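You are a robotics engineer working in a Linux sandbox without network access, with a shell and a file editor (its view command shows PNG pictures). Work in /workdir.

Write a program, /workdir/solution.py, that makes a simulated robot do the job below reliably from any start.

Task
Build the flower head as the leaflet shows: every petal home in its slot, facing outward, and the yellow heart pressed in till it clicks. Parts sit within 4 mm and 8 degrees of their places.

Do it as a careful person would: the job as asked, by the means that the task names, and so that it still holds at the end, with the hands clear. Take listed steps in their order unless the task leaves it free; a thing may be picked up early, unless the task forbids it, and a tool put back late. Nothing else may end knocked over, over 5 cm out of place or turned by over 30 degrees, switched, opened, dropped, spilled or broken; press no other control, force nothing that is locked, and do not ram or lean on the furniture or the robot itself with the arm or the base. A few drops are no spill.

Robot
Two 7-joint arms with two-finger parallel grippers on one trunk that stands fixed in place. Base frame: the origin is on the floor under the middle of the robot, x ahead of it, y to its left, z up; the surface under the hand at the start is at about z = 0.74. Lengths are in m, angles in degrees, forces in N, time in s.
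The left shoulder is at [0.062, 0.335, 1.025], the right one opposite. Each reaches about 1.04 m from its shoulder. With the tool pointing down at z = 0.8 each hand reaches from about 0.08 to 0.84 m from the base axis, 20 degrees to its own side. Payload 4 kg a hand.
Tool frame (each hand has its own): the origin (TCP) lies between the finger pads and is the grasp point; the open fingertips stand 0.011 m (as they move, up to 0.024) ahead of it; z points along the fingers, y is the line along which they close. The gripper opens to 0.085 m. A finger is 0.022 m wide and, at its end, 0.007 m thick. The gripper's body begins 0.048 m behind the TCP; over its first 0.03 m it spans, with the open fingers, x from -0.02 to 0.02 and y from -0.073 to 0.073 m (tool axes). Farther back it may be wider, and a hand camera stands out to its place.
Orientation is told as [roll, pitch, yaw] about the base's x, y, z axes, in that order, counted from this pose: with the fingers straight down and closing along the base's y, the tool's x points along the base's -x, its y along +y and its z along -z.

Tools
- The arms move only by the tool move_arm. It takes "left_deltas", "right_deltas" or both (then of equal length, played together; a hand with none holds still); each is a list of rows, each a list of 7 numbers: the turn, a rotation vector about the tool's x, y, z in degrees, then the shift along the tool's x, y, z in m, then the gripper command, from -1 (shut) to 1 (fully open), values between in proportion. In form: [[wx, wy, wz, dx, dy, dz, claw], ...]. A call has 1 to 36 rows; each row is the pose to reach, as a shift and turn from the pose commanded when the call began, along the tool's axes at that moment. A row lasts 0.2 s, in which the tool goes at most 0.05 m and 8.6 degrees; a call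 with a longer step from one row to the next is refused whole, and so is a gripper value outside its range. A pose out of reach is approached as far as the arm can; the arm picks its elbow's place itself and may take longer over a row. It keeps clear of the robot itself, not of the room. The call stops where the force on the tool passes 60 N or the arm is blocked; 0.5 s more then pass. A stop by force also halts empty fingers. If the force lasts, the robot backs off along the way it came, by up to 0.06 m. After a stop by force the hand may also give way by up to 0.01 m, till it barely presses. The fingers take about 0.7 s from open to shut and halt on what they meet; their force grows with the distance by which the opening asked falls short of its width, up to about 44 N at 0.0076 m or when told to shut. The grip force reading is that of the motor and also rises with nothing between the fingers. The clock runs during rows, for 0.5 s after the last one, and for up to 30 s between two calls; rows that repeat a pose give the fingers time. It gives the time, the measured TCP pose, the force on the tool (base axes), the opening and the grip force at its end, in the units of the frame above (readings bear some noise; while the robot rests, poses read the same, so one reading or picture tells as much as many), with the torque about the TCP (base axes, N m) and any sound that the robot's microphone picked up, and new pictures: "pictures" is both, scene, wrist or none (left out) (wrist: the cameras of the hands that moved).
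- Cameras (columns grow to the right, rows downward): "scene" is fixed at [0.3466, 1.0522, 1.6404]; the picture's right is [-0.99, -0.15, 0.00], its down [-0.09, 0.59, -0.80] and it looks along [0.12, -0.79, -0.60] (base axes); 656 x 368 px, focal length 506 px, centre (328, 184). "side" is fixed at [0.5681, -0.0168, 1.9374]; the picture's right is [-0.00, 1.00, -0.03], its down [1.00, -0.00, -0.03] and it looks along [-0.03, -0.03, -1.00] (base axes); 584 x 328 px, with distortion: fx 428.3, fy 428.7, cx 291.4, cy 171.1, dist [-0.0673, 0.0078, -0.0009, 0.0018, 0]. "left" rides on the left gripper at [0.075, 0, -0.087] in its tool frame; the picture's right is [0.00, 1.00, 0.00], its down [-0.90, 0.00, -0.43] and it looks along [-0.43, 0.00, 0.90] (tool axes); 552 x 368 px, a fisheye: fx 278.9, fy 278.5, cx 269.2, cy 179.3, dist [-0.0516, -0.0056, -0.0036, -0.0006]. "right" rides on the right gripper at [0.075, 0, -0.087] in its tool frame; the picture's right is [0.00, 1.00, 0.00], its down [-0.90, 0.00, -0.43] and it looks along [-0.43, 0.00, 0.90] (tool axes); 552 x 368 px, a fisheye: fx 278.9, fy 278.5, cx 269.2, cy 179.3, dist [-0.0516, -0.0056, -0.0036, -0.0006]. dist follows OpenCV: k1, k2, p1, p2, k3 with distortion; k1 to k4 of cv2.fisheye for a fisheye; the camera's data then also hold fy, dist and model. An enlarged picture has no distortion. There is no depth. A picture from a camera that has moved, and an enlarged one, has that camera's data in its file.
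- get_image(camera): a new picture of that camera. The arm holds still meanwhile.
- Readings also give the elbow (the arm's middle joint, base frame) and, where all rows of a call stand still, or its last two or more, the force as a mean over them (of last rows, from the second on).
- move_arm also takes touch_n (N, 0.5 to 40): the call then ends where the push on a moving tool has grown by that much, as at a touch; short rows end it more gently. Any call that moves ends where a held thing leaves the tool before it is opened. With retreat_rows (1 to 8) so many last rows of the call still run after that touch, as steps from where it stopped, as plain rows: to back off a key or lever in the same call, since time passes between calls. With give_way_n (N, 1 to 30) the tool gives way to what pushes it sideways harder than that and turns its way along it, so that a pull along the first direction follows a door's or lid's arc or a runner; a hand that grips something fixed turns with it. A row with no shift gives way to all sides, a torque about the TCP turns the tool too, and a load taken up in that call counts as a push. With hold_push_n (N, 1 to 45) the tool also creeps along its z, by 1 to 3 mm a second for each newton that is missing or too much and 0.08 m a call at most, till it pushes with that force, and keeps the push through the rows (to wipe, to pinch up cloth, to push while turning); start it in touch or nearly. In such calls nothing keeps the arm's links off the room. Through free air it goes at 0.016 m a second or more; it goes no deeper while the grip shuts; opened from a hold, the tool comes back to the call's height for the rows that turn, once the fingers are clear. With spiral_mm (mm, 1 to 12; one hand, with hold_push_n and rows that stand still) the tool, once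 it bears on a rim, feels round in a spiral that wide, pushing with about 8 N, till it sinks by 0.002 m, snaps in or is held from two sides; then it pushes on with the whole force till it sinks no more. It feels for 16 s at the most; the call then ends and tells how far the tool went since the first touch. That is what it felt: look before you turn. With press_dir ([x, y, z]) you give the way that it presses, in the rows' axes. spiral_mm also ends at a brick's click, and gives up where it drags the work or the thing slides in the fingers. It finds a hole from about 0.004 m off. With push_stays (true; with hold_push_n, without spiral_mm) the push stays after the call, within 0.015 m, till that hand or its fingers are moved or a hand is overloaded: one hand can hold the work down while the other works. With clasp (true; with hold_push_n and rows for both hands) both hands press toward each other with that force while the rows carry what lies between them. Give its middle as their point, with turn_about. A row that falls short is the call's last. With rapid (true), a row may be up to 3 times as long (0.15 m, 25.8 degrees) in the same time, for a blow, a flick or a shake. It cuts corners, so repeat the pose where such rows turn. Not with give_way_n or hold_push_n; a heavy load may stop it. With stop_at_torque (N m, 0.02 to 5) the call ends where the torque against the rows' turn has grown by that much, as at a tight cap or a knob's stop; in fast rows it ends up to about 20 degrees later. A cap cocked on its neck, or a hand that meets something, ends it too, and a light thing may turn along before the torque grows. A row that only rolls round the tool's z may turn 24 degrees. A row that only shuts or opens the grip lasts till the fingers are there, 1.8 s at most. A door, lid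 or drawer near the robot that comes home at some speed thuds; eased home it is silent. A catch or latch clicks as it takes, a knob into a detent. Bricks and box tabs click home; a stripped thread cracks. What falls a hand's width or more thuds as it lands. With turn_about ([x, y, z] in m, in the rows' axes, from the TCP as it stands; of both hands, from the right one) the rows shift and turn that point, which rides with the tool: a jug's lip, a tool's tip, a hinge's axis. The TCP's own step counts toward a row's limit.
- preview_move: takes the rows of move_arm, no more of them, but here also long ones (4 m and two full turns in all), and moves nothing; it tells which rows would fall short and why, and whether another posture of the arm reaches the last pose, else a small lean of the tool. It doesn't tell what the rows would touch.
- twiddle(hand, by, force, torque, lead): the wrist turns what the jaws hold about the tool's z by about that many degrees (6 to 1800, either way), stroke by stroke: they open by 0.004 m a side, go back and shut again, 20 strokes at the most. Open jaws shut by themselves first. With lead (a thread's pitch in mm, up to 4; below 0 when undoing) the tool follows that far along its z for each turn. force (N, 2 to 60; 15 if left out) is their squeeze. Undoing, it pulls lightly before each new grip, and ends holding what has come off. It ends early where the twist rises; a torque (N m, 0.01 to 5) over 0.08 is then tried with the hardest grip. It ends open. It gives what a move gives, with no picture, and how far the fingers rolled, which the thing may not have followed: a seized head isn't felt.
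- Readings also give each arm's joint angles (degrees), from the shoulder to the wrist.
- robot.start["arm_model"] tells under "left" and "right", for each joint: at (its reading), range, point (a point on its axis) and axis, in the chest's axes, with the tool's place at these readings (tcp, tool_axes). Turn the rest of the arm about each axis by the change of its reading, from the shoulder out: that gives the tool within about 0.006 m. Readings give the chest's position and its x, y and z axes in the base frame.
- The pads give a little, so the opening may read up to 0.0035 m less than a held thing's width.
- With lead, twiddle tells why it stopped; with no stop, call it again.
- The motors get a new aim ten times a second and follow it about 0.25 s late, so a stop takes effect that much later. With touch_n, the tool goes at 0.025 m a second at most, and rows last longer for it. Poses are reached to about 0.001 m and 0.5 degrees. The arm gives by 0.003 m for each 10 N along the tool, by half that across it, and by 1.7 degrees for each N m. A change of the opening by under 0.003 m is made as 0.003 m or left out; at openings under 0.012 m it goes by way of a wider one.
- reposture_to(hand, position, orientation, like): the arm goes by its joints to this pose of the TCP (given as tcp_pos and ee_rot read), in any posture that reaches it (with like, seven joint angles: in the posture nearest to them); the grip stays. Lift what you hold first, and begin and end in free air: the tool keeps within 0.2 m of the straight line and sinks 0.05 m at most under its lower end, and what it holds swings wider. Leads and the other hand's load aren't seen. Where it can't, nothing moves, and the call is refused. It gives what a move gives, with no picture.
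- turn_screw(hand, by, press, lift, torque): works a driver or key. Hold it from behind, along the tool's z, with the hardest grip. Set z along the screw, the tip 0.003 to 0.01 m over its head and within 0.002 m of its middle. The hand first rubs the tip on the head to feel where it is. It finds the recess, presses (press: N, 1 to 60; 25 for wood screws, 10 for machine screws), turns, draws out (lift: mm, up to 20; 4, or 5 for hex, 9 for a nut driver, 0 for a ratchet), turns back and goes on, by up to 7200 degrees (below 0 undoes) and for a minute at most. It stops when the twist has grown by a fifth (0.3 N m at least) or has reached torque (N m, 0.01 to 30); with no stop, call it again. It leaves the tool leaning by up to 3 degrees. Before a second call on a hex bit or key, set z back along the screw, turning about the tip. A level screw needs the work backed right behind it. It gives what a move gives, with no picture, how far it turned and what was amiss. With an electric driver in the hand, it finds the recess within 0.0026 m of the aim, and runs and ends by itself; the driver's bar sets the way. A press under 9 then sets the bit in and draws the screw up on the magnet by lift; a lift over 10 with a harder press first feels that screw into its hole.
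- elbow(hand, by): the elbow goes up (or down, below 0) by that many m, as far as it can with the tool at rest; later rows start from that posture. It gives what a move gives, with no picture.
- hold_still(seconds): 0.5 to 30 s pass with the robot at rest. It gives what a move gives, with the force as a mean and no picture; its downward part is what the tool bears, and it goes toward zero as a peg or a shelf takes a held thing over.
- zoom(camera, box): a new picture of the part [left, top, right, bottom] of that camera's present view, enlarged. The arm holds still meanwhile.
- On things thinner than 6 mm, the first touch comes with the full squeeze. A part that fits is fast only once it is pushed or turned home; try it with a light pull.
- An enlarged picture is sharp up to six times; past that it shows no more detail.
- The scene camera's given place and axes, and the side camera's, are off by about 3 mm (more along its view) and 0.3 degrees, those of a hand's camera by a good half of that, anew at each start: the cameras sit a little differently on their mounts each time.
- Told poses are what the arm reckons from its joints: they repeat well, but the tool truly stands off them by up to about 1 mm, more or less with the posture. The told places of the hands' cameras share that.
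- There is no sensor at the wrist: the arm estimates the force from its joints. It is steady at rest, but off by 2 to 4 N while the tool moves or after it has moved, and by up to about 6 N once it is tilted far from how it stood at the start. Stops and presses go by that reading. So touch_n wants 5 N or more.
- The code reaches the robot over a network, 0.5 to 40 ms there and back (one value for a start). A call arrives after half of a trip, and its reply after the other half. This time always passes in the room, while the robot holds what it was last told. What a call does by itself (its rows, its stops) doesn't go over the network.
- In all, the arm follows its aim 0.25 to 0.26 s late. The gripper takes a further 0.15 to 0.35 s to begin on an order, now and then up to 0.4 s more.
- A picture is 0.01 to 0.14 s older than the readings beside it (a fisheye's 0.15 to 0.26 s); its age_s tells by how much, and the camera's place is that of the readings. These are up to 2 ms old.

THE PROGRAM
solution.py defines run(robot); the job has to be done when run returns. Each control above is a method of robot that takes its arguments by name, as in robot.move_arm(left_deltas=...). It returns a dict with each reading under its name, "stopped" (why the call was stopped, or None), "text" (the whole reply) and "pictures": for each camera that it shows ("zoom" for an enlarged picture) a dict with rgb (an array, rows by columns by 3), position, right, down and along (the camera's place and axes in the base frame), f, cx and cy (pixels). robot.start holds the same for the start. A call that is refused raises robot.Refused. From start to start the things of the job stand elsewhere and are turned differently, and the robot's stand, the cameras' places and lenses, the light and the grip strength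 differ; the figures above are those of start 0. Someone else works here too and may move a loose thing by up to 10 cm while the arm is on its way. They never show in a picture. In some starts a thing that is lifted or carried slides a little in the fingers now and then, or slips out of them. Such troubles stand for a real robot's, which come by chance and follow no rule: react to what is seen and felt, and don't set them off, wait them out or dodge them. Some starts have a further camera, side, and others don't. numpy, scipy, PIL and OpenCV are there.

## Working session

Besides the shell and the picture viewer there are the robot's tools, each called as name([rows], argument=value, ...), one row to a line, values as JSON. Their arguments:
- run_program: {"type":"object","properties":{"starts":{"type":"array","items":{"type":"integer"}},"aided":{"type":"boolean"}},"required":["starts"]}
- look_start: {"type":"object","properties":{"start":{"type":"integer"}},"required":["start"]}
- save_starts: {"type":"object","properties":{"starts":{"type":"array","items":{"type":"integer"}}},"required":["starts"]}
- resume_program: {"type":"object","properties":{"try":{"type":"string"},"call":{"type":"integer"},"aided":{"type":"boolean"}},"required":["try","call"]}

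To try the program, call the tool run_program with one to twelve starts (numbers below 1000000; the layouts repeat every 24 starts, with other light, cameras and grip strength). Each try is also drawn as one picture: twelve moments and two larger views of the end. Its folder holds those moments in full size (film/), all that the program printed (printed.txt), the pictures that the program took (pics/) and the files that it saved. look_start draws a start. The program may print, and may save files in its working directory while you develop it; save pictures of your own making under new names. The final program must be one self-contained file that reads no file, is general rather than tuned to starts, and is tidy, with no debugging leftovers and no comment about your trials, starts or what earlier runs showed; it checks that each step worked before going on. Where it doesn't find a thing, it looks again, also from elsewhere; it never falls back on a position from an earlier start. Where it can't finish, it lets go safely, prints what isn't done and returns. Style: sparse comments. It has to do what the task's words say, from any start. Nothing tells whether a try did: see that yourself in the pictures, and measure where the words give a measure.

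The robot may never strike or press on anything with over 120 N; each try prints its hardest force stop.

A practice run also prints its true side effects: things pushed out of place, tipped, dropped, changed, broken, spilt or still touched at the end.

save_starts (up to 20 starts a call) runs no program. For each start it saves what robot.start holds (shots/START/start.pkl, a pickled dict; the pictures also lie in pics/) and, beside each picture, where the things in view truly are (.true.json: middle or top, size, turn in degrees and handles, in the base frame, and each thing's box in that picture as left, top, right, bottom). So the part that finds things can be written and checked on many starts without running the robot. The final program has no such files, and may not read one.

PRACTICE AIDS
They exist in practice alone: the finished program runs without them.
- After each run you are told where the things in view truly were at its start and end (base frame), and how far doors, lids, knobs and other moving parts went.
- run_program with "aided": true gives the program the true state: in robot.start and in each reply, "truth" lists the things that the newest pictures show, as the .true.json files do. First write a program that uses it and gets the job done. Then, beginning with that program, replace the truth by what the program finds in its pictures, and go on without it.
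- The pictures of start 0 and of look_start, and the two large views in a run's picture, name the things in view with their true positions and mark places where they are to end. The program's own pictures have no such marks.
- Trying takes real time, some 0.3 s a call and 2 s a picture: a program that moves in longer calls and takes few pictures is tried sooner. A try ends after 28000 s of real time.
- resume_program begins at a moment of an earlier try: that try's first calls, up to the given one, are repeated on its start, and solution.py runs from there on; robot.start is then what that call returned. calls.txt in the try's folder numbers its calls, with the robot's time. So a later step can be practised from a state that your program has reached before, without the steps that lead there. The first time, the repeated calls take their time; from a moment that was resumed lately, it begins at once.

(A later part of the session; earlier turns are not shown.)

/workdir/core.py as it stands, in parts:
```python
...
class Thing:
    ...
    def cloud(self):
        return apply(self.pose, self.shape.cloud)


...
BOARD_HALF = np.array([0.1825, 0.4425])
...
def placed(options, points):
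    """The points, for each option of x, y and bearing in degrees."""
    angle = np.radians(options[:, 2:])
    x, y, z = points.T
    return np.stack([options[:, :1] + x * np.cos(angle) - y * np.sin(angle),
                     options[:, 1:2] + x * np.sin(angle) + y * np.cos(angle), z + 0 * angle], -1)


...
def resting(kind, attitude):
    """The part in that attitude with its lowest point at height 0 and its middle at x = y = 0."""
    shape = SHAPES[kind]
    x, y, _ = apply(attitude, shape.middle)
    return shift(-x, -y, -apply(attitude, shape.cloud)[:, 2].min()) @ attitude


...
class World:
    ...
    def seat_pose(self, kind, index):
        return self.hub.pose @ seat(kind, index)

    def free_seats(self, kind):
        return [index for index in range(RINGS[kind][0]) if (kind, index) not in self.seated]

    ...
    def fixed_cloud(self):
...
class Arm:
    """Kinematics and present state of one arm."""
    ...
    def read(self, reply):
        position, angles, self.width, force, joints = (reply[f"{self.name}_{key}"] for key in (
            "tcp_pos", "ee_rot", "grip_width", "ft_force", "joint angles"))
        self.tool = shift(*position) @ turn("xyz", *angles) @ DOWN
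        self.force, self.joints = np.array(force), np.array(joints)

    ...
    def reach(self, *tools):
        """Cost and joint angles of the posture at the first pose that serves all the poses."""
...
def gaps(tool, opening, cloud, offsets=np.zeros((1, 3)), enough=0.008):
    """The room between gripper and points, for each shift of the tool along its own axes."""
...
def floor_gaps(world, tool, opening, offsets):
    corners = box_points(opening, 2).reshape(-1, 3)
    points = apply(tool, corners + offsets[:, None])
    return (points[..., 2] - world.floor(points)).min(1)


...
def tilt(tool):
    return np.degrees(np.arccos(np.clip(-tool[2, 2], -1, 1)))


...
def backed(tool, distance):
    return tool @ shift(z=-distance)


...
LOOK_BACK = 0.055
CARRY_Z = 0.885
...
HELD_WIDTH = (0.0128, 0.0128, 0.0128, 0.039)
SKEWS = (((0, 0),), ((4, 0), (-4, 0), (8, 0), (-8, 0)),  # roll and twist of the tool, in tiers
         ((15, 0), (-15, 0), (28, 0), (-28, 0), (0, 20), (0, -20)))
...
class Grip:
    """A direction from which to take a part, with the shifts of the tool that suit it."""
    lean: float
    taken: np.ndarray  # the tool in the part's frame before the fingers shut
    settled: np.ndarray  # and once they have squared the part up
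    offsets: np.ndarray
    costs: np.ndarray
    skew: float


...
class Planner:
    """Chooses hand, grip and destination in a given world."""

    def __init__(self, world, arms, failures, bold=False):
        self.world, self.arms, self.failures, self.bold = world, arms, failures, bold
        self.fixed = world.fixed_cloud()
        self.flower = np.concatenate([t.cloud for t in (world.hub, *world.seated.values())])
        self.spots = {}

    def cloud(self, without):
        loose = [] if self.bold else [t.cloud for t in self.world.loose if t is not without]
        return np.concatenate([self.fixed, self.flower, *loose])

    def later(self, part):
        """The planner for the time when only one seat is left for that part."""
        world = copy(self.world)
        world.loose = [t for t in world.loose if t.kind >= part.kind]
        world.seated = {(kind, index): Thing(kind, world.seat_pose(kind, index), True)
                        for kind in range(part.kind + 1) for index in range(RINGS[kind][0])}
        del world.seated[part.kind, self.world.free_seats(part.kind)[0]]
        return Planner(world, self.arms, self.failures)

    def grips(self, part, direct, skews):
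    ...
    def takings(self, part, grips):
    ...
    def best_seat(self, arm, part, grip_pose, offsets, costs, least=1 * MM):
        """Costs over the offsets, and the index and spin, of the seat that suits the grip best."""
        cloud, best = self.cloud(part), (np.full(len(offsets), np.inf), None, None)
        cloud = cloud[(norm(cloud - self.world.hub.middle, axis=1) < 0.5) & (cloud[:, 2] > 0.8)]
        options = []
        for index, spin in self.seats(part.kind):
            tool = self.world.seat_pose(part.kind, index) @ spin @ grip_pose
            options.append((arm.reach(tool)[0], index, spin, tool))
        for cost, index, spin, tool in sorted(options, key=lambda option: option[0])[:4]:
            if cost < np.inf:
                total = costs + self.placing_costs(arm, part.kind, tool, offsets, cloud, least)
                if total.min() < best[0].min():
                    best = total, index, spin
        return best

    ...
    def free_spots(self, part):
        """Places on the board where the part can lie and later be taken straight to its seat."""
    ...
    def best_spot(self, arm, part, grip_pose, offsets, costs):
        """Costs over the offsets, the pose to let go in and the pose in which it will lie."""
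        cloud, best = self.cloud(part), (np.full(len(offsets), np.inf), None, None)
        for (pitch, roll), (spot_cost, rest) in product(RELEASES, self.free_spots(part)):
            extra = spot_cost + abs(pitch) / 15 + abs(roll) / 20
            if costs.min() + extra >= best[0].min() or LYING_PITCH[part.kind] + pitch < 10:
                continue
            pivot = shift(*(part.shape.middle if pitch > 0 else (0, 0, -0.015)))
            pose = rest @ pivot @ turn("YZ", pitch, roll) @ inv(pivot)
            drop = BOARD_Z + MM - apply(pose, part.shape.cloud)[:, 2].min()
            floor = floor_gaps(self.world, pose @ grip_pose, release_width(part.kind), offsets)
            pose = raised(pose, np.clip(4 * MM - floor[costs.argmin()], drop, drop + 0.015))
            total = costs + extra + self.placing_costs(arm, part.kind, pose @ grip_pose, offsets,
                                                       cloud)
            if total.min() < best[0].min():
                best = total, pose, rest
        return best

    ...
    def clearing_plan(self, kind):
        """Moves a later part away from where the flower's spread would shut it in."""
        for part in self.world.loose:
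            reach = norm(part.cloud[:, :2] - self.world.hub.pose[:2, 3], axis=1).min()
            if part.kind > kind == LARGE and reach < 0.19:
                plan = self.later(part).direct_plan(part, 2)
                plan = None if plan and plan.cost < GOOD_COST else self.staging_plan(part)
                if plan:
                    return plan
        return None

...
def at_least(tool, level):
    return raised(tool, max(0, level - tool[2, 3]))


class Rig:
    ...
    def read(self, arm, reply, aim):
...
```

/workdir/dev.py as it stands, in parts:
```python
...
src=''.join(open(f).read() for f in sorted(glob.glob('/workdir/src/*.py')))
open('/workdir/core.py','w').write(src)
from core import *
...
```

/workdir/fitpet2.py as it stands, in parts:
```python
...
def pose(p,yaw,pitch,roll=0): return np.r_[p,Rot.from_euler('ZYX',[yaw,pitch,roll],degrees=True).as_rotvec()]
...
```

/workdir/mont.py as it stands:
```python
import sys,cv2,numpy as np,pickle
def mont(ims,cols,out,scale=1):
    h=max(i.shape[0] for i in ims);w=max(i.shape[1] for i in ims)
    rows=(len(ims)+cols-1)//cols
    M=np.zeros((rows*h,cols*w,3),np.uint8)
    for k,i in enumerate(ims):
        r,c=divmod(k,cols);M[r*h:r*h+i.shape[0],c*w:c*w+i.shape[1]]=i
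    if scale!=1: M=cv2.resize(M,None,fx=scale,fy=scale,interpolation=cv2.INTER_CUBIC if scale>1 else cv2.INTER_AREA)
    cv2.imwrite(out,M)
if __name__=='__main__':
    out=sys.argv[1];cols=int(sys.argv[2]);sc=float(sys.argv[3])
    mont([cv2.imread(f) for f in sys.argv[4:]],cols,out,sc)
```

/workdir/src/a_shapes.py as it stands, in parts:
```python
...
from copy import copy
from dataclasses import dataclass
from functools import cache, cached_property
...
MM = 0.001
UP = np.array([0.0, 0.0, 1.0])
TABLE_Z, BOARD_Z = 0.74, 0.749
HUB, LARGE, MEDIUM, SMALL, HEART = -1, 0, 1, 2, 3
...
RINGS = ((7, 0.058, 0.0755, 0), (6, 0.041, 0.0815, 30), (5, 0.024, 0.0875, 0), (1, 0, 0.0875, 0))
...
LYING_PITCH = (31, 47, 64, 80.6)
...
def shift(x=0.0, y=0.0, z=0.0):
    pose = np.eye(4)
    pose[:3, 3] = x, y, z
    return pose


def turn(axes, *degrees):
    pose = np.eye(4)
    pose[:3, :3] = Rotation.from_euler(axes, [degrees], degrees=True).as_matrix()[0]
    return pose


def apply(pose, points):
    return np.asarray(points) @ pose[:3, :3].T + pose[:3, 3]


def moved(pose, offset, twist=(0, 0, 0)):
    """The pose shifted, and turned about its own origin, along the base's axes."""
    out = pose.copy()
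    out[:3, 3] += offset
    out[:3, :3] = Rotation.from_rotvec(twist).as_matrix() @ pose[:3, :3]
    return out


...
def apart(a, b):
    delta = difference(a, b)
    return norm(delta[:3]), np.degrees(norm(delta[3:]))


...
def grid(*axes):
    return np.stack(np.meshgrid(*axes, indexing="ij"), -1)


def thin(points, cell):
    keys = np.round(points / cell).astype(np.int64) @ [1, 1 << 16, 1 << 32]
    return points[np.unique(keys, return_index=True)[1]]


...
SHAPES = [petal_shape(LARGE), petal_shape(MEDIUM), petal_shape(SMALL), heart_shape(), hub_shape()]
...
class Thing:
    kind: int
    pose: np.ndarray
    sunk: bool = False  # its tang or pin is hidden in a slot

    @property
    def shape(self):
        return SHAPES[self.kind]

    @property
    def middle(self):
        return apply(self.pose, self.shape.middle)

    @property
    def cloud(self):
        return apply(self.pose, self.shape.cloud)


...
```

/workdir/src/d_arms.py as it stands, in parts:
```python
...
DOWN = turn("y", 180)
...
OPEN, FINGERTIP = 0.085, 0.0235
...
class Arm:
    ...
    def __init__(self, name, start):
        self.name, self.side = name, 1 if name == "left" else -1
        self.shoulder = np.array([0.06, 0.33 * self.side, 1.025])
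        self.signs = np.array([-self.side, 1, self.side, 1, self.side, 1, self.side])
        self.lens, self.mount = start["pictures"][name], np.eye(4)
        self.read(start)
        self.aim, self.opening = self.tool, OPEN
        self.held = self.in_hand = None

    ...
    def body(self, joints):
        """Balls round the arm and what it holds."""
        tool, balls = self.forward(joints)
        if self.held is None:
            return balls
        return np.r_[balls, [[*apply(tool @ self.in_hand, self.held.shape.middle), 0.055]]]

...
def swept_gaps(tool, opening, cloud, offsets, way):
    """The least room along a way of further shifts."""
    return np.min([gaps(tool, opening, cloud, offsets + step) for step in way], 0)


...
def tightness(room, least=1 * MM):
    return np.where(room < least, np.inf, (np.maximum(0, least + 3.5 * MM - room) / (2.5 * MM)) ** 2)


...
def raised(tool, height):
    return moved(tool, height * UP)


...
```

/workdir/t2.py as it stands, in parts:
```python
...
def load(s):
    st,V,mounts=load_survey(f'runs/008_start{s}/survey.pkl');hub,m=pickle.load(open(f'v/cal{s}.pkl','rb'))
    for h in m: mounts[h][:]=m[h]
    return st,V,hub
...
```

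```bash
cd /workdir && python3 - <<'E'
p='dev.py';s=open(p).read()
s=s.replace("open('/workdir/core.py','w').write(src)","if open('/workdir/core.py').read()!=src:\n    open(f'/workdir/core{os.getpid()}.tmp','w').write(src);os.replace(f'/workdir/core{os.getpid()}.tmp','/workdir/core.py')")
open(p,'w').write(s)
E
cat > t12.py <<'E'
from dev import *
s=int(sys.argv[1]);st,w=pickle.load(open(f'v/stuck{s}.pkl','rb'));arms=[Arm(h,st) for h in('left','right')]
P=Planner(w,arms,[]);kind=min(t.kind for t in w.loose);t=[t for t in w.loose if t.kind==kind][0]
print(t.pose[:3,3],w.leaflet is None, len(w.clutter))
for sk in SKEWS[:3-t.sunk]:
  for g in P.grips(t,False,sk):
    tool=t.pose@g.taken;width=HELD_WIDTH[t.kind];cloud=P.cloud(t);k=list(P.takings(t,[g]))
    if g.skew<=8: print(g.lean,g.skew,'tilt',round(tilt(tool)),np.round([a.reach(tool)[0] for a in arms],1),np.round([a.reach(at_least(backed(tool,.055),CARRY_Z))[0] for a in arms],1),'in',gaps(tool,0.06,cloud,np.array([[0,0,-LOOK_BACK]])),'floor',floor_gaps(w,tool,width+0.008,g.offsets).max().round(4),'shut',gaps(tool,width,cloud,g.offsets).max().round(4),[(round(x.costs.min(),1),P.best_spot(x.arm,t,g.settled,g.offsets,x.costs)[0].min().round(1)) for x in k])
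print([c for c,_ in P.free_spots(t)])
E
python3 t12.py 3 | head -40; python3 t12.py 10 | head -40
```

```text
[ 0.785 -0.229  0.765] True 1967
-15 0 tilt 17 [inf inf] [inf inf] in [0.006] floor 0.026 shut -0.0094 []
-15 0 tilt 17 [inf inf] [inf inf] in [0.006] floor 0.026 shut -0.0048 []
0 0 tilt 2 [inf inf] [inf inf] in [-0.007] floor 0.0268 shut -0.0105 []
0 0 tilt 2 [inf inf] [inf inf] in [-0.007] floor 0.0268 shut -0.0105 []
15 0 tilt 13 [inf inf] [inf inf] in [0.001] floor 0.0241 shut -0.0014 []
15 0 tilt 13 [inf inf] [inf inf] in [0.001] floor 0.0241 shut -0.0094 []
30 0 tilt 28 [inf inf] [inf inf] in [0.008] floor 0.0218 shut 0.0038 []
30 0 tilt 28 [inf inf] [inf inf] in [0.008] floor 0.0218 shut 0.0038 []
45 0 tilt 43 [inf inf] [inf inf] in [0.] floor 0.0234 shut -0.0084 []
45 0 tilt 43 [inf inf] [inf inf] in [0.005] floor 0.0234 shut -0.0012 []
60 0 tilt 58 [inf inf] [inf inf] in [-0.04] floor 0.0128 shut -0.0322 []
60 0 tilt 58 [inf inf] [inf inf] in [-0.04] floor 0.0233 shut -0.0322 []
-15 4 tilt 18 [inf inf] [inf inf] in [0.006] floor 0.0248 shut -0.0026 []
-15 4 tilt 18 [inf 0.2] [inf 0.7] in [0.006] floor 0.025 shut -0.0103 []
-15 8 tilt 19 [inf inf] [inf inf] in [0.008] floor 0.0237 shut 0.0009 []
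-15 8 tilt 19 [inf  0.] [inf  0.] in [0.002] floor 0.0238 shut -0.0108 []
-15 4 tilt 18 [inf inf] [inf inf] in [0.006] floor 0.0248 shut -0.0026 []
-15 4 tilt 18 [inf 0.2] [inf 0.7] in [0.006] floor 0.025 shut -0.0057 []
-15 8 tilt 19 [inf inf] [inf inf] in [0.008] floor 0.0237 shut 0.0009 []
-15 8 tilt 19 [inf  0.] [inf  0.] in [-0.004] floor 0.0238 shut -0.0062 []
0 4 tilt 5 [inf inf] [inf inf] in [-0.005] floor 0.0256 shut -0.0042 []
0 4 tilt 4 [inf 0.5] [inf inf] in [-0.016] floor 0.0258 shut -0.0234 []
0 8 tilt 9 [inf inf] [inf inf] in [-0.005] floor 0.0243 shut -0.0044 []
0 8 tilt 8 [inf  0.] [inf  0.] in [-0.021] floor 0.0245 shut -0.0291 []
0 4 tilt 5 [inf inf] [inf inf] in [-0.005] floor 0.0256 shut -0.0042 []
0 4 tilt 4 [inf 0.5] [inf inf] in [-0.016] floor 0.0258 shut -0.0234 []
0 8 tilt 9 [inf inf] [inf inf] in [-0.005] floor 0.0243 shut -0.0044 []
0 8 tilt 8 [inf  0.] [inf  0.] in [-0.021] floor 0.0245 shut -0.0291 []
15 4 tilt 13 [inf inf] [inf inf] in [0.001] floor 0.0229 shut -0.0002 []
15 4 tilt 13 [inf inf] [inf inf] in [-0.005] floor 0.023 shut -0.0075 []
15 8 tilt 15 [inf inf] [inf inf] in [0.004] floor 0.0217 shut 0.0026 []
15 8 tilt 15 [inf 0.2] [inf 0.6] in [-0.008] floor 0.0218 shut -0.0101 []
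15 4 tilt 13 [inf inf] [inf inf] in [0.001] floor 0.0229 shut -0.0002 []
15 4 tilt 13 [inf inf] [inf inf] in [-0.005] floor 0.023 shut -0.0113 []
15 8 tilt 15 [inf inf] [inf inf] in [0.004] floor 0.0217 shut 0.0026 []
15 8 tilt 15 [inf 0.2] [inf 0.6] in [-0.008] floor 0.0218 shut -0.0117 []
30 4 tilt 28 [inf inf] [inf inf] in [0.005] floor 0.0207 shut 0.0037 []
30 4 tilt 28 [inf inf] [inf inf] in [0.008] floor 0.0208 shut 0.0029 []
30 8 tilt 29 [inf inf] [inf inf] in [-0.002] floor 0.0196 shut 0.0029 []
[ 0.412 -0.221  0.744] False 883
-150 0 tilt 60 [0.8 0.1] [0.3 0. ] in [0.004] floor -0.0089 shut 0.0003 []
-150 0 tilt 60 [0.5 0. ] [0.3 0. ] in [-0.001] floor -0.0237 shut -0.0036 []
-135 0 tilt 45 [0.3 0.1] [0.1 0. ] in [0.008] floor -0.0099 shut 0.0009 []
-135 0 tilt 45 [0.3 0. ] [0.1 0. ] in [0.008] floor -0.0099 shut 0.0009 []
-120 0 tilt 30 [0. 0.] [0. 0.] in [0.008] floor -0.0105 shut 0.0009 []
-120 0 tilt 30 [0. 0.] [0. 0.] in [0.008] floor -0.0105 shut 0.0009 []
-105 0 tilt 15 [0. 0.] [0. 0.] in [0.008] floor -0.0079 shut 0.0013 []
-105 0 tilt 15 [0. 0.] [0. 0.] in [0.008] floor -0.0079 shut 0.0013 []
-90 0 tilt 1 [0. 0.] [0. 0.] in [0.008] floor -0.0067 shut 0.0013 []
-90 0 tilt 1 [0. 0.] [0. 0.] in [0.008] floor -0.0067 shut 0.0013 []
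-75 0 tilt 15 [inf 0.1] [inf  0.] in [0.008] floor -0.0079 shut 0.0009 []
-75 0 tilt 15 [inf 0.1] [inf  0.] in [0.008] floor -0.0079 shut 0.0009 []
-60 0 tilt 30 [inf 0.2] [inf  0.] in [0.008] floor -0.0092 shut 0.0009 []
-60 0 tilt 30 [inf 0.2] [inf  0.] in [0.008] floor -0.0092 shut 0.0009 []
-150 4 tilt 60 [1.1 0.1] [0.5 0. ] in [0.008] floor -0.0083 shut 0.0019 []
-150 4 tilt 60 [0.5 0.1] [0.2 0.1] in [-0.004] floor -0.0095 shut -0.0003 []
-150 8 tilt 60 [1.4 0.1] [0.8 0.1] in [0.008] floor -0.0076 shut 0.0024 []
-150 8 tilt 60 [0.2 0. ] [0.1 0.2] in [-0.012] floor -0.0102 shut -0.0075 []
-150 4 tilt 60 [0.7 0. ] [0.5 0. ] in [-0.001] floor -0.0234 shut -0.0024 []
-150 4 tilt 60 [0.4 0. ] [0.2 0.1] in [-0.004] floor -0.0243 shut -0.005 []
-150 8 tilt 60 [1. 0.] [0.7 0. ] in [0.006] floor -0.017 shut 0.0024 []
-150 8 tilt 60 [0.2 0. ] [0.1 0.2] in [-0.012] floor -0.0251 shut -0.0075 []
-135 4 tilt 45 [0.5 0.1] [0.1 0. ] in [0.008] floor -0.009 shut 0.0018 []
-135 4 tilt 45 [0.1 0. ] [0.1 0. ] in [0.008] floor -0.0108 shut 0.0005 []
-135 8 tilt 45 [0.8 0.1] [0.3 0. ] in [0.008] floor -0.0081 shut 0.0025 []
-135 8 tilt 45 [0.1 0. ] [0.1 0. ] in [0.007] floor -0.0117 shut -0.0004 []
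-135 4 tilt 45 [0.5 0. ] [0.1 0. ] in [0.008] floor -0.009 shut 0.0018 []
-135 4 tilt 45 [0.1 0. ] [0.1 0. ] in [0.008] floor -0.0108 shut 0.0005 []
-135 8 tilt 45 [0.8 0. ] [0.3 0. ] in [0.008] floor -0.0081 shut 0.0025 []
-135 8 tilt 45 [0.1 0. ] [0.1 0. ] in [0.007] floor -0.0117 shut -0.0004 []
-120 4 tilt 30 [0.1 0. ] [0. 0.] in [0.008] floor -0.0094 shut 0.0016 []
-120 4 tilt 30 [0. 0.] [0. 0.] in [0.008] floor -0.0116 shut 0.0001 []
-120 8 tilt 31 [0.2 0.1] [0. 0.] in [0.008] floor -0.0084 shut 0.0023 []
-120 8 tilt 30 [0. 0.] [0. 0.] in [0.008] floor -0.0127 shut -0.0002 []
-120 4 tilt 30 [0.1 0. ] [0. 0.] in [0.008] floor -0.0094 shut 0.0016 []
-120 4 tilt 30 [0. 0.] [0. 0.] in [0.008] floor -0.0116 shut 0.0001 []
-120 8 tilt 31 [0.2 0. ] [0. 0.] in [0.008] floor -0.0084 shut 0.0023 []
-120 8 tilt 30 [0. 0.] [0. 0.] in [0.008] floor -0.0127 shut -0.0002 []
-105 4 tilt 15 [0. 0.] [0. 0.] in [0.008] floor -0.0067 shut 0.0017 []
```

```bash
cd /workdir && cat > src/e_plans.py <<'E'
# ---------------------------------------------------------------- planning

HOVER, LOOK_BACK, CARRY_Z = 0.08, 0.055, 0.885
EASY_COST, GOOD_COST = 4, 7
APPROACH = [np.array([0, 0, -back]) for back in (0, 0.008, 0.018, 0.03, 0.045)]
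HOLDS = {  # middle, turn about the part's z, width, half sizes of the face, depth of the grip, cost
    "block": ((0, 0, 10), 0, 12.8, (2, 9), 0, 0), "head": ((0, 0, 32), 0, 39, (0, 10), 6, 0),
    "tang": ((0, 0, -6), 90, 5.5, (4, 8), 0, 3), "rims": ((21, 0, 55), 0, 60, (3, 3), 8, 2)}
SKEWS = (((0, 0),), ((4, 0), (-4, 0), (8, 0), (-8, 0)),  # roll and twist of the tool, in tiers
         ((15, 0), (-15, 0), (28, 0), (-28, 0), (0, 20), (0, -20)))
RELEASES = ((0, 0), (-15, 0), (-30, 0), (20, 0), (-45, 0), (40, 0), (60, 0),  # pitch and roll
            (15, 45), (15, -45), (25, 80), (25, -80))


@dataclass(eq=False)
class Grip:
    """A direction from which to take a part, with the shifts of the tool that suit it."""
    hold: str
    lean: float
    skew: float
    taken: np.ndarray  # the tool in the part's frame before the fingers shut
    settled: np.ndarray  # and once they have squared the part up
    offsets: np.ndarray
    costs: np.ndarray

    @property
    def width(self):
        return HOLDS[self.hold][2] * MM

    @property
    def release(self):
        return round(self.width + (0.0055 if self.hold == "block" else 0.007), 4)

    def fixed(self, settled):
        return replace(self, settled=settled, offsets=np.zeros((1, 3)), costs=np.zeros(1))


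def grip_frame(hold, lean, spin, flip, roll, twist):
    middle, quarter, _, _, depth, _ = HOLDS[hold]
    return (turn("z", spin + quarter) @ shift(*np.multiply(middle, MM)) @ turn("y", -lean) @ DOWN
            @ turn("XZ", roll, twist + flip) @ shift(z=depth * MM - FINGERTIP))


@cache
def make_grip(kind, hold, lean, spin, flip, roll, twist):
    middle, quarter, width, (half_x, half_z), _, cost = HOLDS[hold]
    taken = grip_frame(hold, lean, spin, flip, roll, twist)
    settled = grip_frame(hold, lean, spin, flip, 0, 0)
    offsets = grid(np.arange(-8, 8.1, 2), [0], np.arange(-3, 7.6, 1.5)).reshape(-1, 3) * MM
    face = grid(np.linspace(-half_x, half_x, 3), [0], np.linspace(-half_z, half_z, 10))
    face = apply(turn("z", quarter), (face.reshape(-1, 3) + middle) * MM)
    cloud = SHAPES[kind].cloud
    x, y = cloud[:, 0] / MM, np.abs(cloud[:, 1]) / MM
    blade = cloud[{"block": (x > 3.2) & (y > 5.5), "head": y < 0, "tang": x > 3.2,
                   "rims": y < 27}[hold]]
    local = apply(inv(settled), face) - offsets[:, None]
    inside = np.minimum(0.011 - np.abs(local[..., 0]), FINGERTIP - local[..., 2])
    cover = np.clip(inside / (2.5 * MM), 0, 1).mean(1)
    room = np.minimum(gaps(settled, width * MM, blade, offsets),
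                      swept_gaps(taken, (width + 12) * MM, blade, offsets, APPROACH))
    skew = abs(roll) + abs(twist)
    costs = (cost + skew / 6 + 0.5 * tightness(room, 0) + 6 * np.maximum(0, 0.62 - cover)
             + np.abs(offsets[:, 0]) * 20 * (1 + 5 * (hold in ("head", "rims"))))
    good = np.isfinite(costs) & (cover > (0.8 if hold == "rims" else 0.28))
    return Grip(hold, lean, skew, taken, settled, offsets[good], costs[good])


@dataclass
class Taking:
    arm: Arm
    part: Thing
    grip: Grip
    opening: float
    costs: np.ndarray  # for each of the grip's offsets
    way_in: list  # shifts along the base's axes, from the hover down to the place to look from
    way_out: list
    direct: bool = True

    @property
    def cost(self):
        return self.costs.min()

    @property
    def offset(self):
        return shift(*self.grip.offsets[self.costs.argmin()])

    @property
    def tool(self):
        return self.part.pose @ self.grip.taken @ self.offset


def cheapest(*takings):
    return min((t for t in takings if t and t.cost < np.inf), key=lambda t: t.cost, default=None)


class Planner:
    """Chooses hand, grip and destination in a given world."""

    def __init__(self, world, arms, failures=(), bold=False):
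        self.world, self.arms, self.failures, self.bold = world, arms, failures, bold
        self.fixed = world.fixed_cloud()
        self.flower = np.concatenate([t.cloud for t in (world.hub, *world.seated.values())])
        self.spots = {}

    def cloud(self, without):
        loose = [] if self.bold else [t.cloud for t in self.world.loose if t is not without]
        return np.concatenate([self.fixed, self.flower, *loose])

    def later(self, part):
        """The planner for the time when only one seat is left for that part."""
        world = copy(self.world)
        world.loose = [t for t in world.loose if t.kind > part.kind]
        world.seated = {(kind, index): Thing(kind, world.seat_pose(kind, index), True)
                        for kind in range(part.kind + 1) for index in range(RINGS[kind][0])}
        del world.seated[part.kind, (self.world.free_seats(part.kind) or [0])[0]]
        return Planner(world, self.arms)

    def grips(self, part, direct, skews):
        erect = part.kind == HEART and abs(part.pose[2, 2]) > 0.9
        holds = ["head" if part.kind == HEART else "block"]
        if not (direct or part.sunk or part.kind == HEART):
            holds += ["tang"] + ["rims"] * (part.kind == SMALL)
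        leans = range(-10, 51, 10) if direct else range(-180, 180, 15)
        spins = range(0, 360, 30) if erect else [0]
        flips = [0] if direct or erect else [0, 180]
        for *key, skew in product(holds, leans, spins, flips, skews):
            if tilt(part.pose @ grip_frame(*key, *skew)) < 66:
                grip = make_grip(part.kind, *key, *skew)
                if len(grip.offsets):
                    yield grip

    def takings(self, part, grips):
        cloud = self.cloud(part)
        cloud = cloud[norm(cloud - part.middle, axis=1) < 0.55]
        neighbours = [t.cloud for t in self.world.loose
                      if t is not part and norm(t.middle - part.middle) < 0.2]
        trees = cKDTree(self.flower), cKDTree(np.concatenate([np.zeros((1, 3)), *neighbours]))
        body = (part.cloud[part.shape.cloud[:, 2] > 0] if part.sunk else part.cloud)[::2]
        for grip in grips:
            tool = part.pose @ grip.taken
            back, free = -tool[:3, 2], UP * (0.022 if part.sunk else 0.008)
            for detour in (0, 0.06, 0.12):
                corner = back * max(LOOK_BACK, detour)
                way_in = [corner + UP * max(0, CARRY_Z - tool[2, 3] - corner[2]), corner,
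                          back * LOOK_BACK]
                corner = free + back * detour
                way_out = [free, corner, corner + UP * max(0.02, CARRY_Z - tool[2, 3] - corner[2])]
                costs = {arm: arm.reach(moved(tool, way_in[0]), tool, moved(tool, way_out[2]))[0]
                         for arm in self.arms}
                if min(costs.values()) == np.inf:
                    break
                inward, outward = (np.linspace(way[:-1], way[1:], 6).reshape(-1, 3)
                                   for way in (np.array(way_in), np.array(way_out)))
                if (gaps(tool, 0.06, cloud, inward @ tool[:3, :3]).min() < 0.006
                        or gaps(tool, grip.width, cloud, outward @ tool[:3, :3]).min() < 0.002):
                    continue
                caught, covered = (tree.query(body + outward[:, None], distance_upper_bound=0.002)
                                   [0].min() < np.inf for tree in trees)
                if not caught:
                    opening, fit_costs = self.opening(grip, tool, cloud)
                    for arm, cost in costs.items():
                        cost += 2.5 * covered + self.setbacks(arm, part, grip)
                        if np.isfinite(cost + fit_costs.min()):
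                            yield Taking(arm, part, grip, opening, fit_costs + cost, way_in, way_out)
                    break

    def setbacks(self, arm, part, grip):
        return sum(1 + (failed.arm is arm) + (failed.grip is grip)
                   for failed in self.failures if failed.grip.hold == grip.hold
                   and norm(failed.part.middle - part.middle) < 0.03)

    def opening(self, grip, tool, cloud):
        """The opening with which to come in, and the cost for each of the grip's offsets."""
        shut = np.minimum(floor_gaps(self.world, tool, grip.width, grip.offsets),
                          gaps(tool, grip.width, cloud, grip.offsets))
        choices = []
        for spare, cost in [(0.024, 0)] if grip.skew > 10 else ((0.016, 0), (0.008, 0.7)):
            width = grip.width + spare
            room = np.minimum.reduce([shut, swept_gaps(tool, width, cloud, grip.offsets, APPROACH),
                                      floor_gaps(self.world, tool, width, grip.offsets)])
            choices.append((width, tightness(room) + grip.costs + cost + (tilt(tool) / 55) ** 2))
        return min(choices, key=lambda choice: choice[1].min())

    def placing_costs(self, arm, grip, pose, cloud, least=1 * MM):
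        """The cost of lowering the part to that pose, letting go and backing off."""
        tool = pose @ grip.settled
        cost, _ = arm.reach(raised(tool, HOVER), tool, raised(backed(tool, 0.03), 0.05))
        if cost == np.inf or tilt(tool) > 66:
            return np.full(len(grip.offsets), np.inf)
        rises = np.outer((0.012, 0.03, 0.055, HOVER), tool[2, :3])
        room = np.minimum.reduce([
            swept_gaps(tool, grip.width, cloud, grip.offsets, rises),
            swept_gaps(tool, grip.release, cloud, grip.offsets, APPROACH[:4]),
            floor_gaps(self.world, tool, grip.release, grip.offsets)])
        return cost + tightness(room, least) + (tilt(tool) / 35) ** 2

    def best_seat(self, arm, part, grip, costs, least=1 * MM):
        """Costs over the offsets, and the index and spin, of the seat that suits the grip best."""
        cloud, best = self.cloud(part), (np.full(len(costs), np.inf), None, None)
        cloud = cloud[(norm(cloud - self.world.hub.middle, axis=1) < 0.5) & (cloud[:, 2] > 0.8)]
        spins = range(0, 360, 24) if part.kind == HEART else [0]
        options = []
        for index, spin in product(self.world.free_seats(part.kind), spins):
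            pose = self.world.seat_pose(part.kind, index) @ turn("z", spin)
            options.append((arm.reach(pose @ grip.settled)[0], index, spin, pose))
        for cost, index, spin, pose in sorted(options, key=lambda option: option[0])[:4]:
            if cost < np.inf:
                total = costs + self.placing_costs(arm, grip, pose, cloud, least)
                if total.min() < best[0].min():
                    best = total, index, spin
        return best

    def direct_plan(self, part, tiers=3):
        def bound(taking):
            return taking.cost + (taking.grip.lean / 35) ** 2

        best = None
        for skews in SKEWS[:min(tiers, 3 - part.sunk)]:
            for taking in sorted(self.takings(part, self.grips(part, True, skews)), key=bound):
                if best and bound(taking) > best.cost - 0.2:
                    break
                taking.costs = self.best_seat(taking.arm, part, taking.grip, taking.costs)[0]
                best = cheapest(best, taking)
            if best and best.cost < EASY_COST:
                break
        return best

    def free_spots(self, part):
        """Places on the board where the part can lie, best those from which it can be seated."""
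        if part in self.spots:
            return self.spots[part]
        world, shape = self.world, part.shape
        rest = shift(z=BOARD_Z) @ resting(part.kind, turn("y", LYING_PITCH[part.kind]))
        body = thin(apply(rest, shape.cloud) * [1, 1, 0], 0.008)
        handle = apply(rest, [[0, 0, 0.03 if part.kind == HEART else 0.008]]) * [1, 1, 0]
        others = [t.cloud for t in world.loose if t is not part]
        flat = cKDTree(thin(np.concatenate([self.fixed, *others]) * [1, 1, 0], 3 * MM))
        places = apply(world.board, grid(*(np.arange(0.03 - half, half - 0.02, 0.015)
                                           for half in BOARD_HALF), [0]).reshape(-1, 3))[:, :2]
        places = places[norm(places - world.hub.pose[:2, 3], axis=1) > 0.165]
        options = np.c_[np.repeat(places, 12, 0), np.tile(np.arange(12) * 30, len(places))]
        room = flat.query(placed(options, handle))[0][:, 0] - 0.014
        options, room = options[room > 0.006], room[room > 0.006]
        room = np.minimum(room, flat.query(placed(options, body))[0].min(1))
        wrists = placed(options, np.array([[0.16, 0, 0]]))[:, 0]
        spans = np.min([norm((wrists - arm.shoulder)[:, :2], axis=1) for arm in self.arms], 0)
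        from_hub = norm(placed(options, handle)[:, 0, :2] - world.hub.pose[:2, 3], axis=1)
        merit = (np.minimum(room, 0.016) * 120 - np.abs(spans - 0.42) * 5
                 - np.maximum(0, 0.2 - from_hub) * 30 + 3 * np.minimum(0, room - 0.003) / MM)
        later, found = self.later(part), []
        for _ in range(30):
            if sum(cost < 10 for cost, _ in found) >= 7 or not len(merit) or merit.max() < -8:
                break
            x, y, bearing = options[merit.argmax()]
            pose = shift(x, y) @ turn("z", bearing) @ rest
            plan = later.direct_plan(Thing(part.kind, pose), 1)
            found.append(((plan.cost if plan else 12) - merit.max() + 2, pose))
            merit[(norm(options[:, :2] - [x, y], axis=1) < 0.06)
                  & (np.cos(np.radians(options[:, 2] - bearing)) > 0.6)] = -np.inf
        self.spots[part] = sorted(found, key=lambda spot: spot[0])[:12]
        return self.spots[part]

    def best_spot(self, arm, part, grip, costs):
        """Costs over the offsets, the pose to let go in and the pose in which it will lie."""
        cloud, best = self.cloud(part), (np.full(len(costs), np.inf), None, None)
        for (pitch, roll), (spot_cost, rest) in product(RELEASES, self.free_spots(part)):
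            extra = spot_cost + abs(pitch) / 15 + abs(roll) / 20
            if costs.min() + extra >= best[0].min() or LYING_PITCH[part.kind] + pitch < 10:
                continue
            pivot = shift(*(part.shape.middle if pitch > 0 else (0, 0, -0.015)))
            pose = rest @ pivot @ turn("YZ", pitch, roll) @ inv(pivot)
            drop = BOARD_Z + MM - apply(pose, part.shape.cloud)[:, 2].min()
            floor = floor_gaps(self.world, pose @ grip.settled, grip.release, grip.offsets)
            pose = raised(pose, np.clip(4 * MM - floor[costs.argmin()], drop, drop + 0.015))
            total = costs + extra + self.placing_costs(arm, grip, pose, cloud)
            if total.min() < best[0].min():
                best = total, pose, rest
        return best

    def staging_plan(self, part):
        best = None
        for skews in SKEWS[:3 - part.sunk]:
            takings = sorted(self.takings(part, self.grips(part, False, skews)),
                             key=lambda taking: taking.cost)
            for n, taking in enumerate(takings[:60]):
                if best and (n > 3 and best.cost < 10 or taking.cost > best.cost - 2):
                    break
                taking.costs = self.best_spot(taking.arm, part, taking.grip, taking.costs)[0]
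                taking.direct = False
                best = cheapest(best, taking)
            if best and best.cost < 2 * GOOD_COST:
                break
        return best

    def clearing_plan(self):
        """Moves a later part away from where the flower's spread would shut it in."""
        for part in self.world.loose:
            reach = norm(part.cloud[:, :2] - self.world.hub.pose[:2, 3], axis=1).min()
            if part.kind > LARGE and not part.cleared and reach < 0.19:
                plan = self.later(part).direct_plan(part, 2)
                part.cleared = bool(plan) and plan.cost < GOOD_COST
                if not part.cleared and (plan := self.staging_plan(part)):
                    return plan
        return None

    def next_plan(self, kind):
        if kind == LARGE and (plan := self.clearing_plan()):
            return plan
        parts = sorted((t for t in self.world.loose if t.kind == kind), key=lambda t: t.sunk)
        best = None
        for part in parts:
            best = cheapest(best, self.direct_plan(part))
            if best and best.cost < EASY_COST:
                break
        if best and best.cost < GOOD_COST:
            return best
        return cheapest(best, *map(self.staging_plan, parts))


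E
python3 - <<'E'
p='/workdir/src/a_shapes.py';s=open(p).read()
s=s.replace("from dataclasses import dataclass","from dataclasses import dataclass, replace")
s=s.replace("""    sunk: bool = False  # its tang or pin is hidden in a slot
""","""    sunk: bool = False  # its tang or pin is hidden in a slot
    cleared: bool = False  # it lies where the flower won't shut it in
""")
open(p,'w').write(s)
p='/workdir/src/d_arms.py';s=open(p).read()
s=s.replace("self.held = self.in_hand = None","self.held = self.grip = None")
s=s.replace("apply(tool @ self.in_hand, self.held.shape.middle)","apply(tool @ inv(self.grip.settled), self.held.shape.middle)")
open(p,'w').write(s)
E
cat > t5.py <<'E'
from dev import *
def sim(s,verbose=False):
    st,w=pickle.load(open(f'v/world{s}.pkl','rb'));arms=[Arm(h,st) for h in('left','right')];out=[];t0=time.time()
    for t in w.loose:
        if t.kind==HEART:
            x,y,z=t.pose[:3,2];t.pose=shift(*t.pose[:3,3])@turn('ZY',*np.degrees([np.arctan2(y,x),np.arccos(z)]))
    for step in range(40):
        if not w.loose: break
        kind=min(t.kind for t in w.loose);P=Planner(w,arms,[]);k=P.next_plan(kind)
        if not k:
            t=[t for t in w.loose if t.kind==kind][0];out.append(f'STUCK{kind}{t.pose[:3,3]}');pickle.dump((st,w),open(f'v/stuck{s}.pkl','wb'));w.loose.remove(t);continue
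        g=k.grip;t=k.part;d=f"{'LMSH'[t.kind]}{k.arm.name[0]}{g.lean}/{round(tilt(k.tool))}{'s%d'%g.skew*(g.skew>0)}{g.hold*(g.hold in('tang','rims'))}{'pre'*(t.kind>kind)}:{k.cost:.1f}"
        g=g.fixed(g.settled@k.offset)
        if k.direct:
            c,i,spin=P.best_seat(k.arm,t,g,g.costs);w.loose.remove(t);w.seated[kind,i]=Thing(kind,w.seat_pose(kind,i),True)
            if not t.sunk or k.cost>3: out.append(d)
        else:
            c,pose,rest=P.best_spot(k.arm,t,g,g.costs);out.append(f"[{d}@{round(apart(pose,rest)[1])}]");t.pose=rest;t.sunk=False;t.cleared=True
    print(s,round(time.time()-t0),' '.join(out),flush=True)
if __name__=='__main__':
  for s in map(int,sys.argv[1:]): sim(s)
E
python3 -c "import dev"; python3 t5.py 10 7 > v/o1.txt 2>&1 & python3 t5.py 8 4 > v/o2.txt 2>&1; wait; cat v/o1.txt v/o2.txt
```

```text
10 39 [Sr75/26pre:6.1@0] [Sl60/2pre:4.6@0] Mr10/9s4:4.4 Mr10/8:3.7 Mr10/8:3.7 Sl10/54:2.0 Sl10/54:2.0 Sr10/52:3.3 [Sr90/5:5.3@0] Sr20/44s4:4.2 [Sr-30/60rims:12.7@45] Sl10/54:3.5 [Hl75/4:1.9@0] Hl20/61:1.8
7 38 [Sr45/8pre:9.3@0] Lr-10/38:1.7 Sr10/54:1.6 Sr10/58:2.2 Sl30/40s8:6.9 [Sr75/1:3.6@0] Sl10/54:2.9 Sl10/52s15:8.5 Hl20/59:1.7
8 57 [Sl15/11pre:6.4@15] Mr-10/14s8:6.3 [Mr75/29:8.1@60] Ml0/47:2.4 Sl10/54:2.1 Sl0/3:5.2 [Sr60/8:8.7@20] Sl10/54:3.1 [Sr-45/46rims:13.1@45] Sr20/44:3.5 Hr20/59:3.9
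4 70 [Hl75/5pre:1.9@0] Ll0/12:1.0 Ll30/27s28:6.9 Sl10/52s4:2.7 Sl20/48:2.9 [Sr60/2rims:6.2@0] Sr10/54:3.0 [Sl75/27s4:7.9@0] Sr10/54:3.1 [Sr45/17s8:9.0@0] Sr10/54:3.0 Hr20/61:1.8
```

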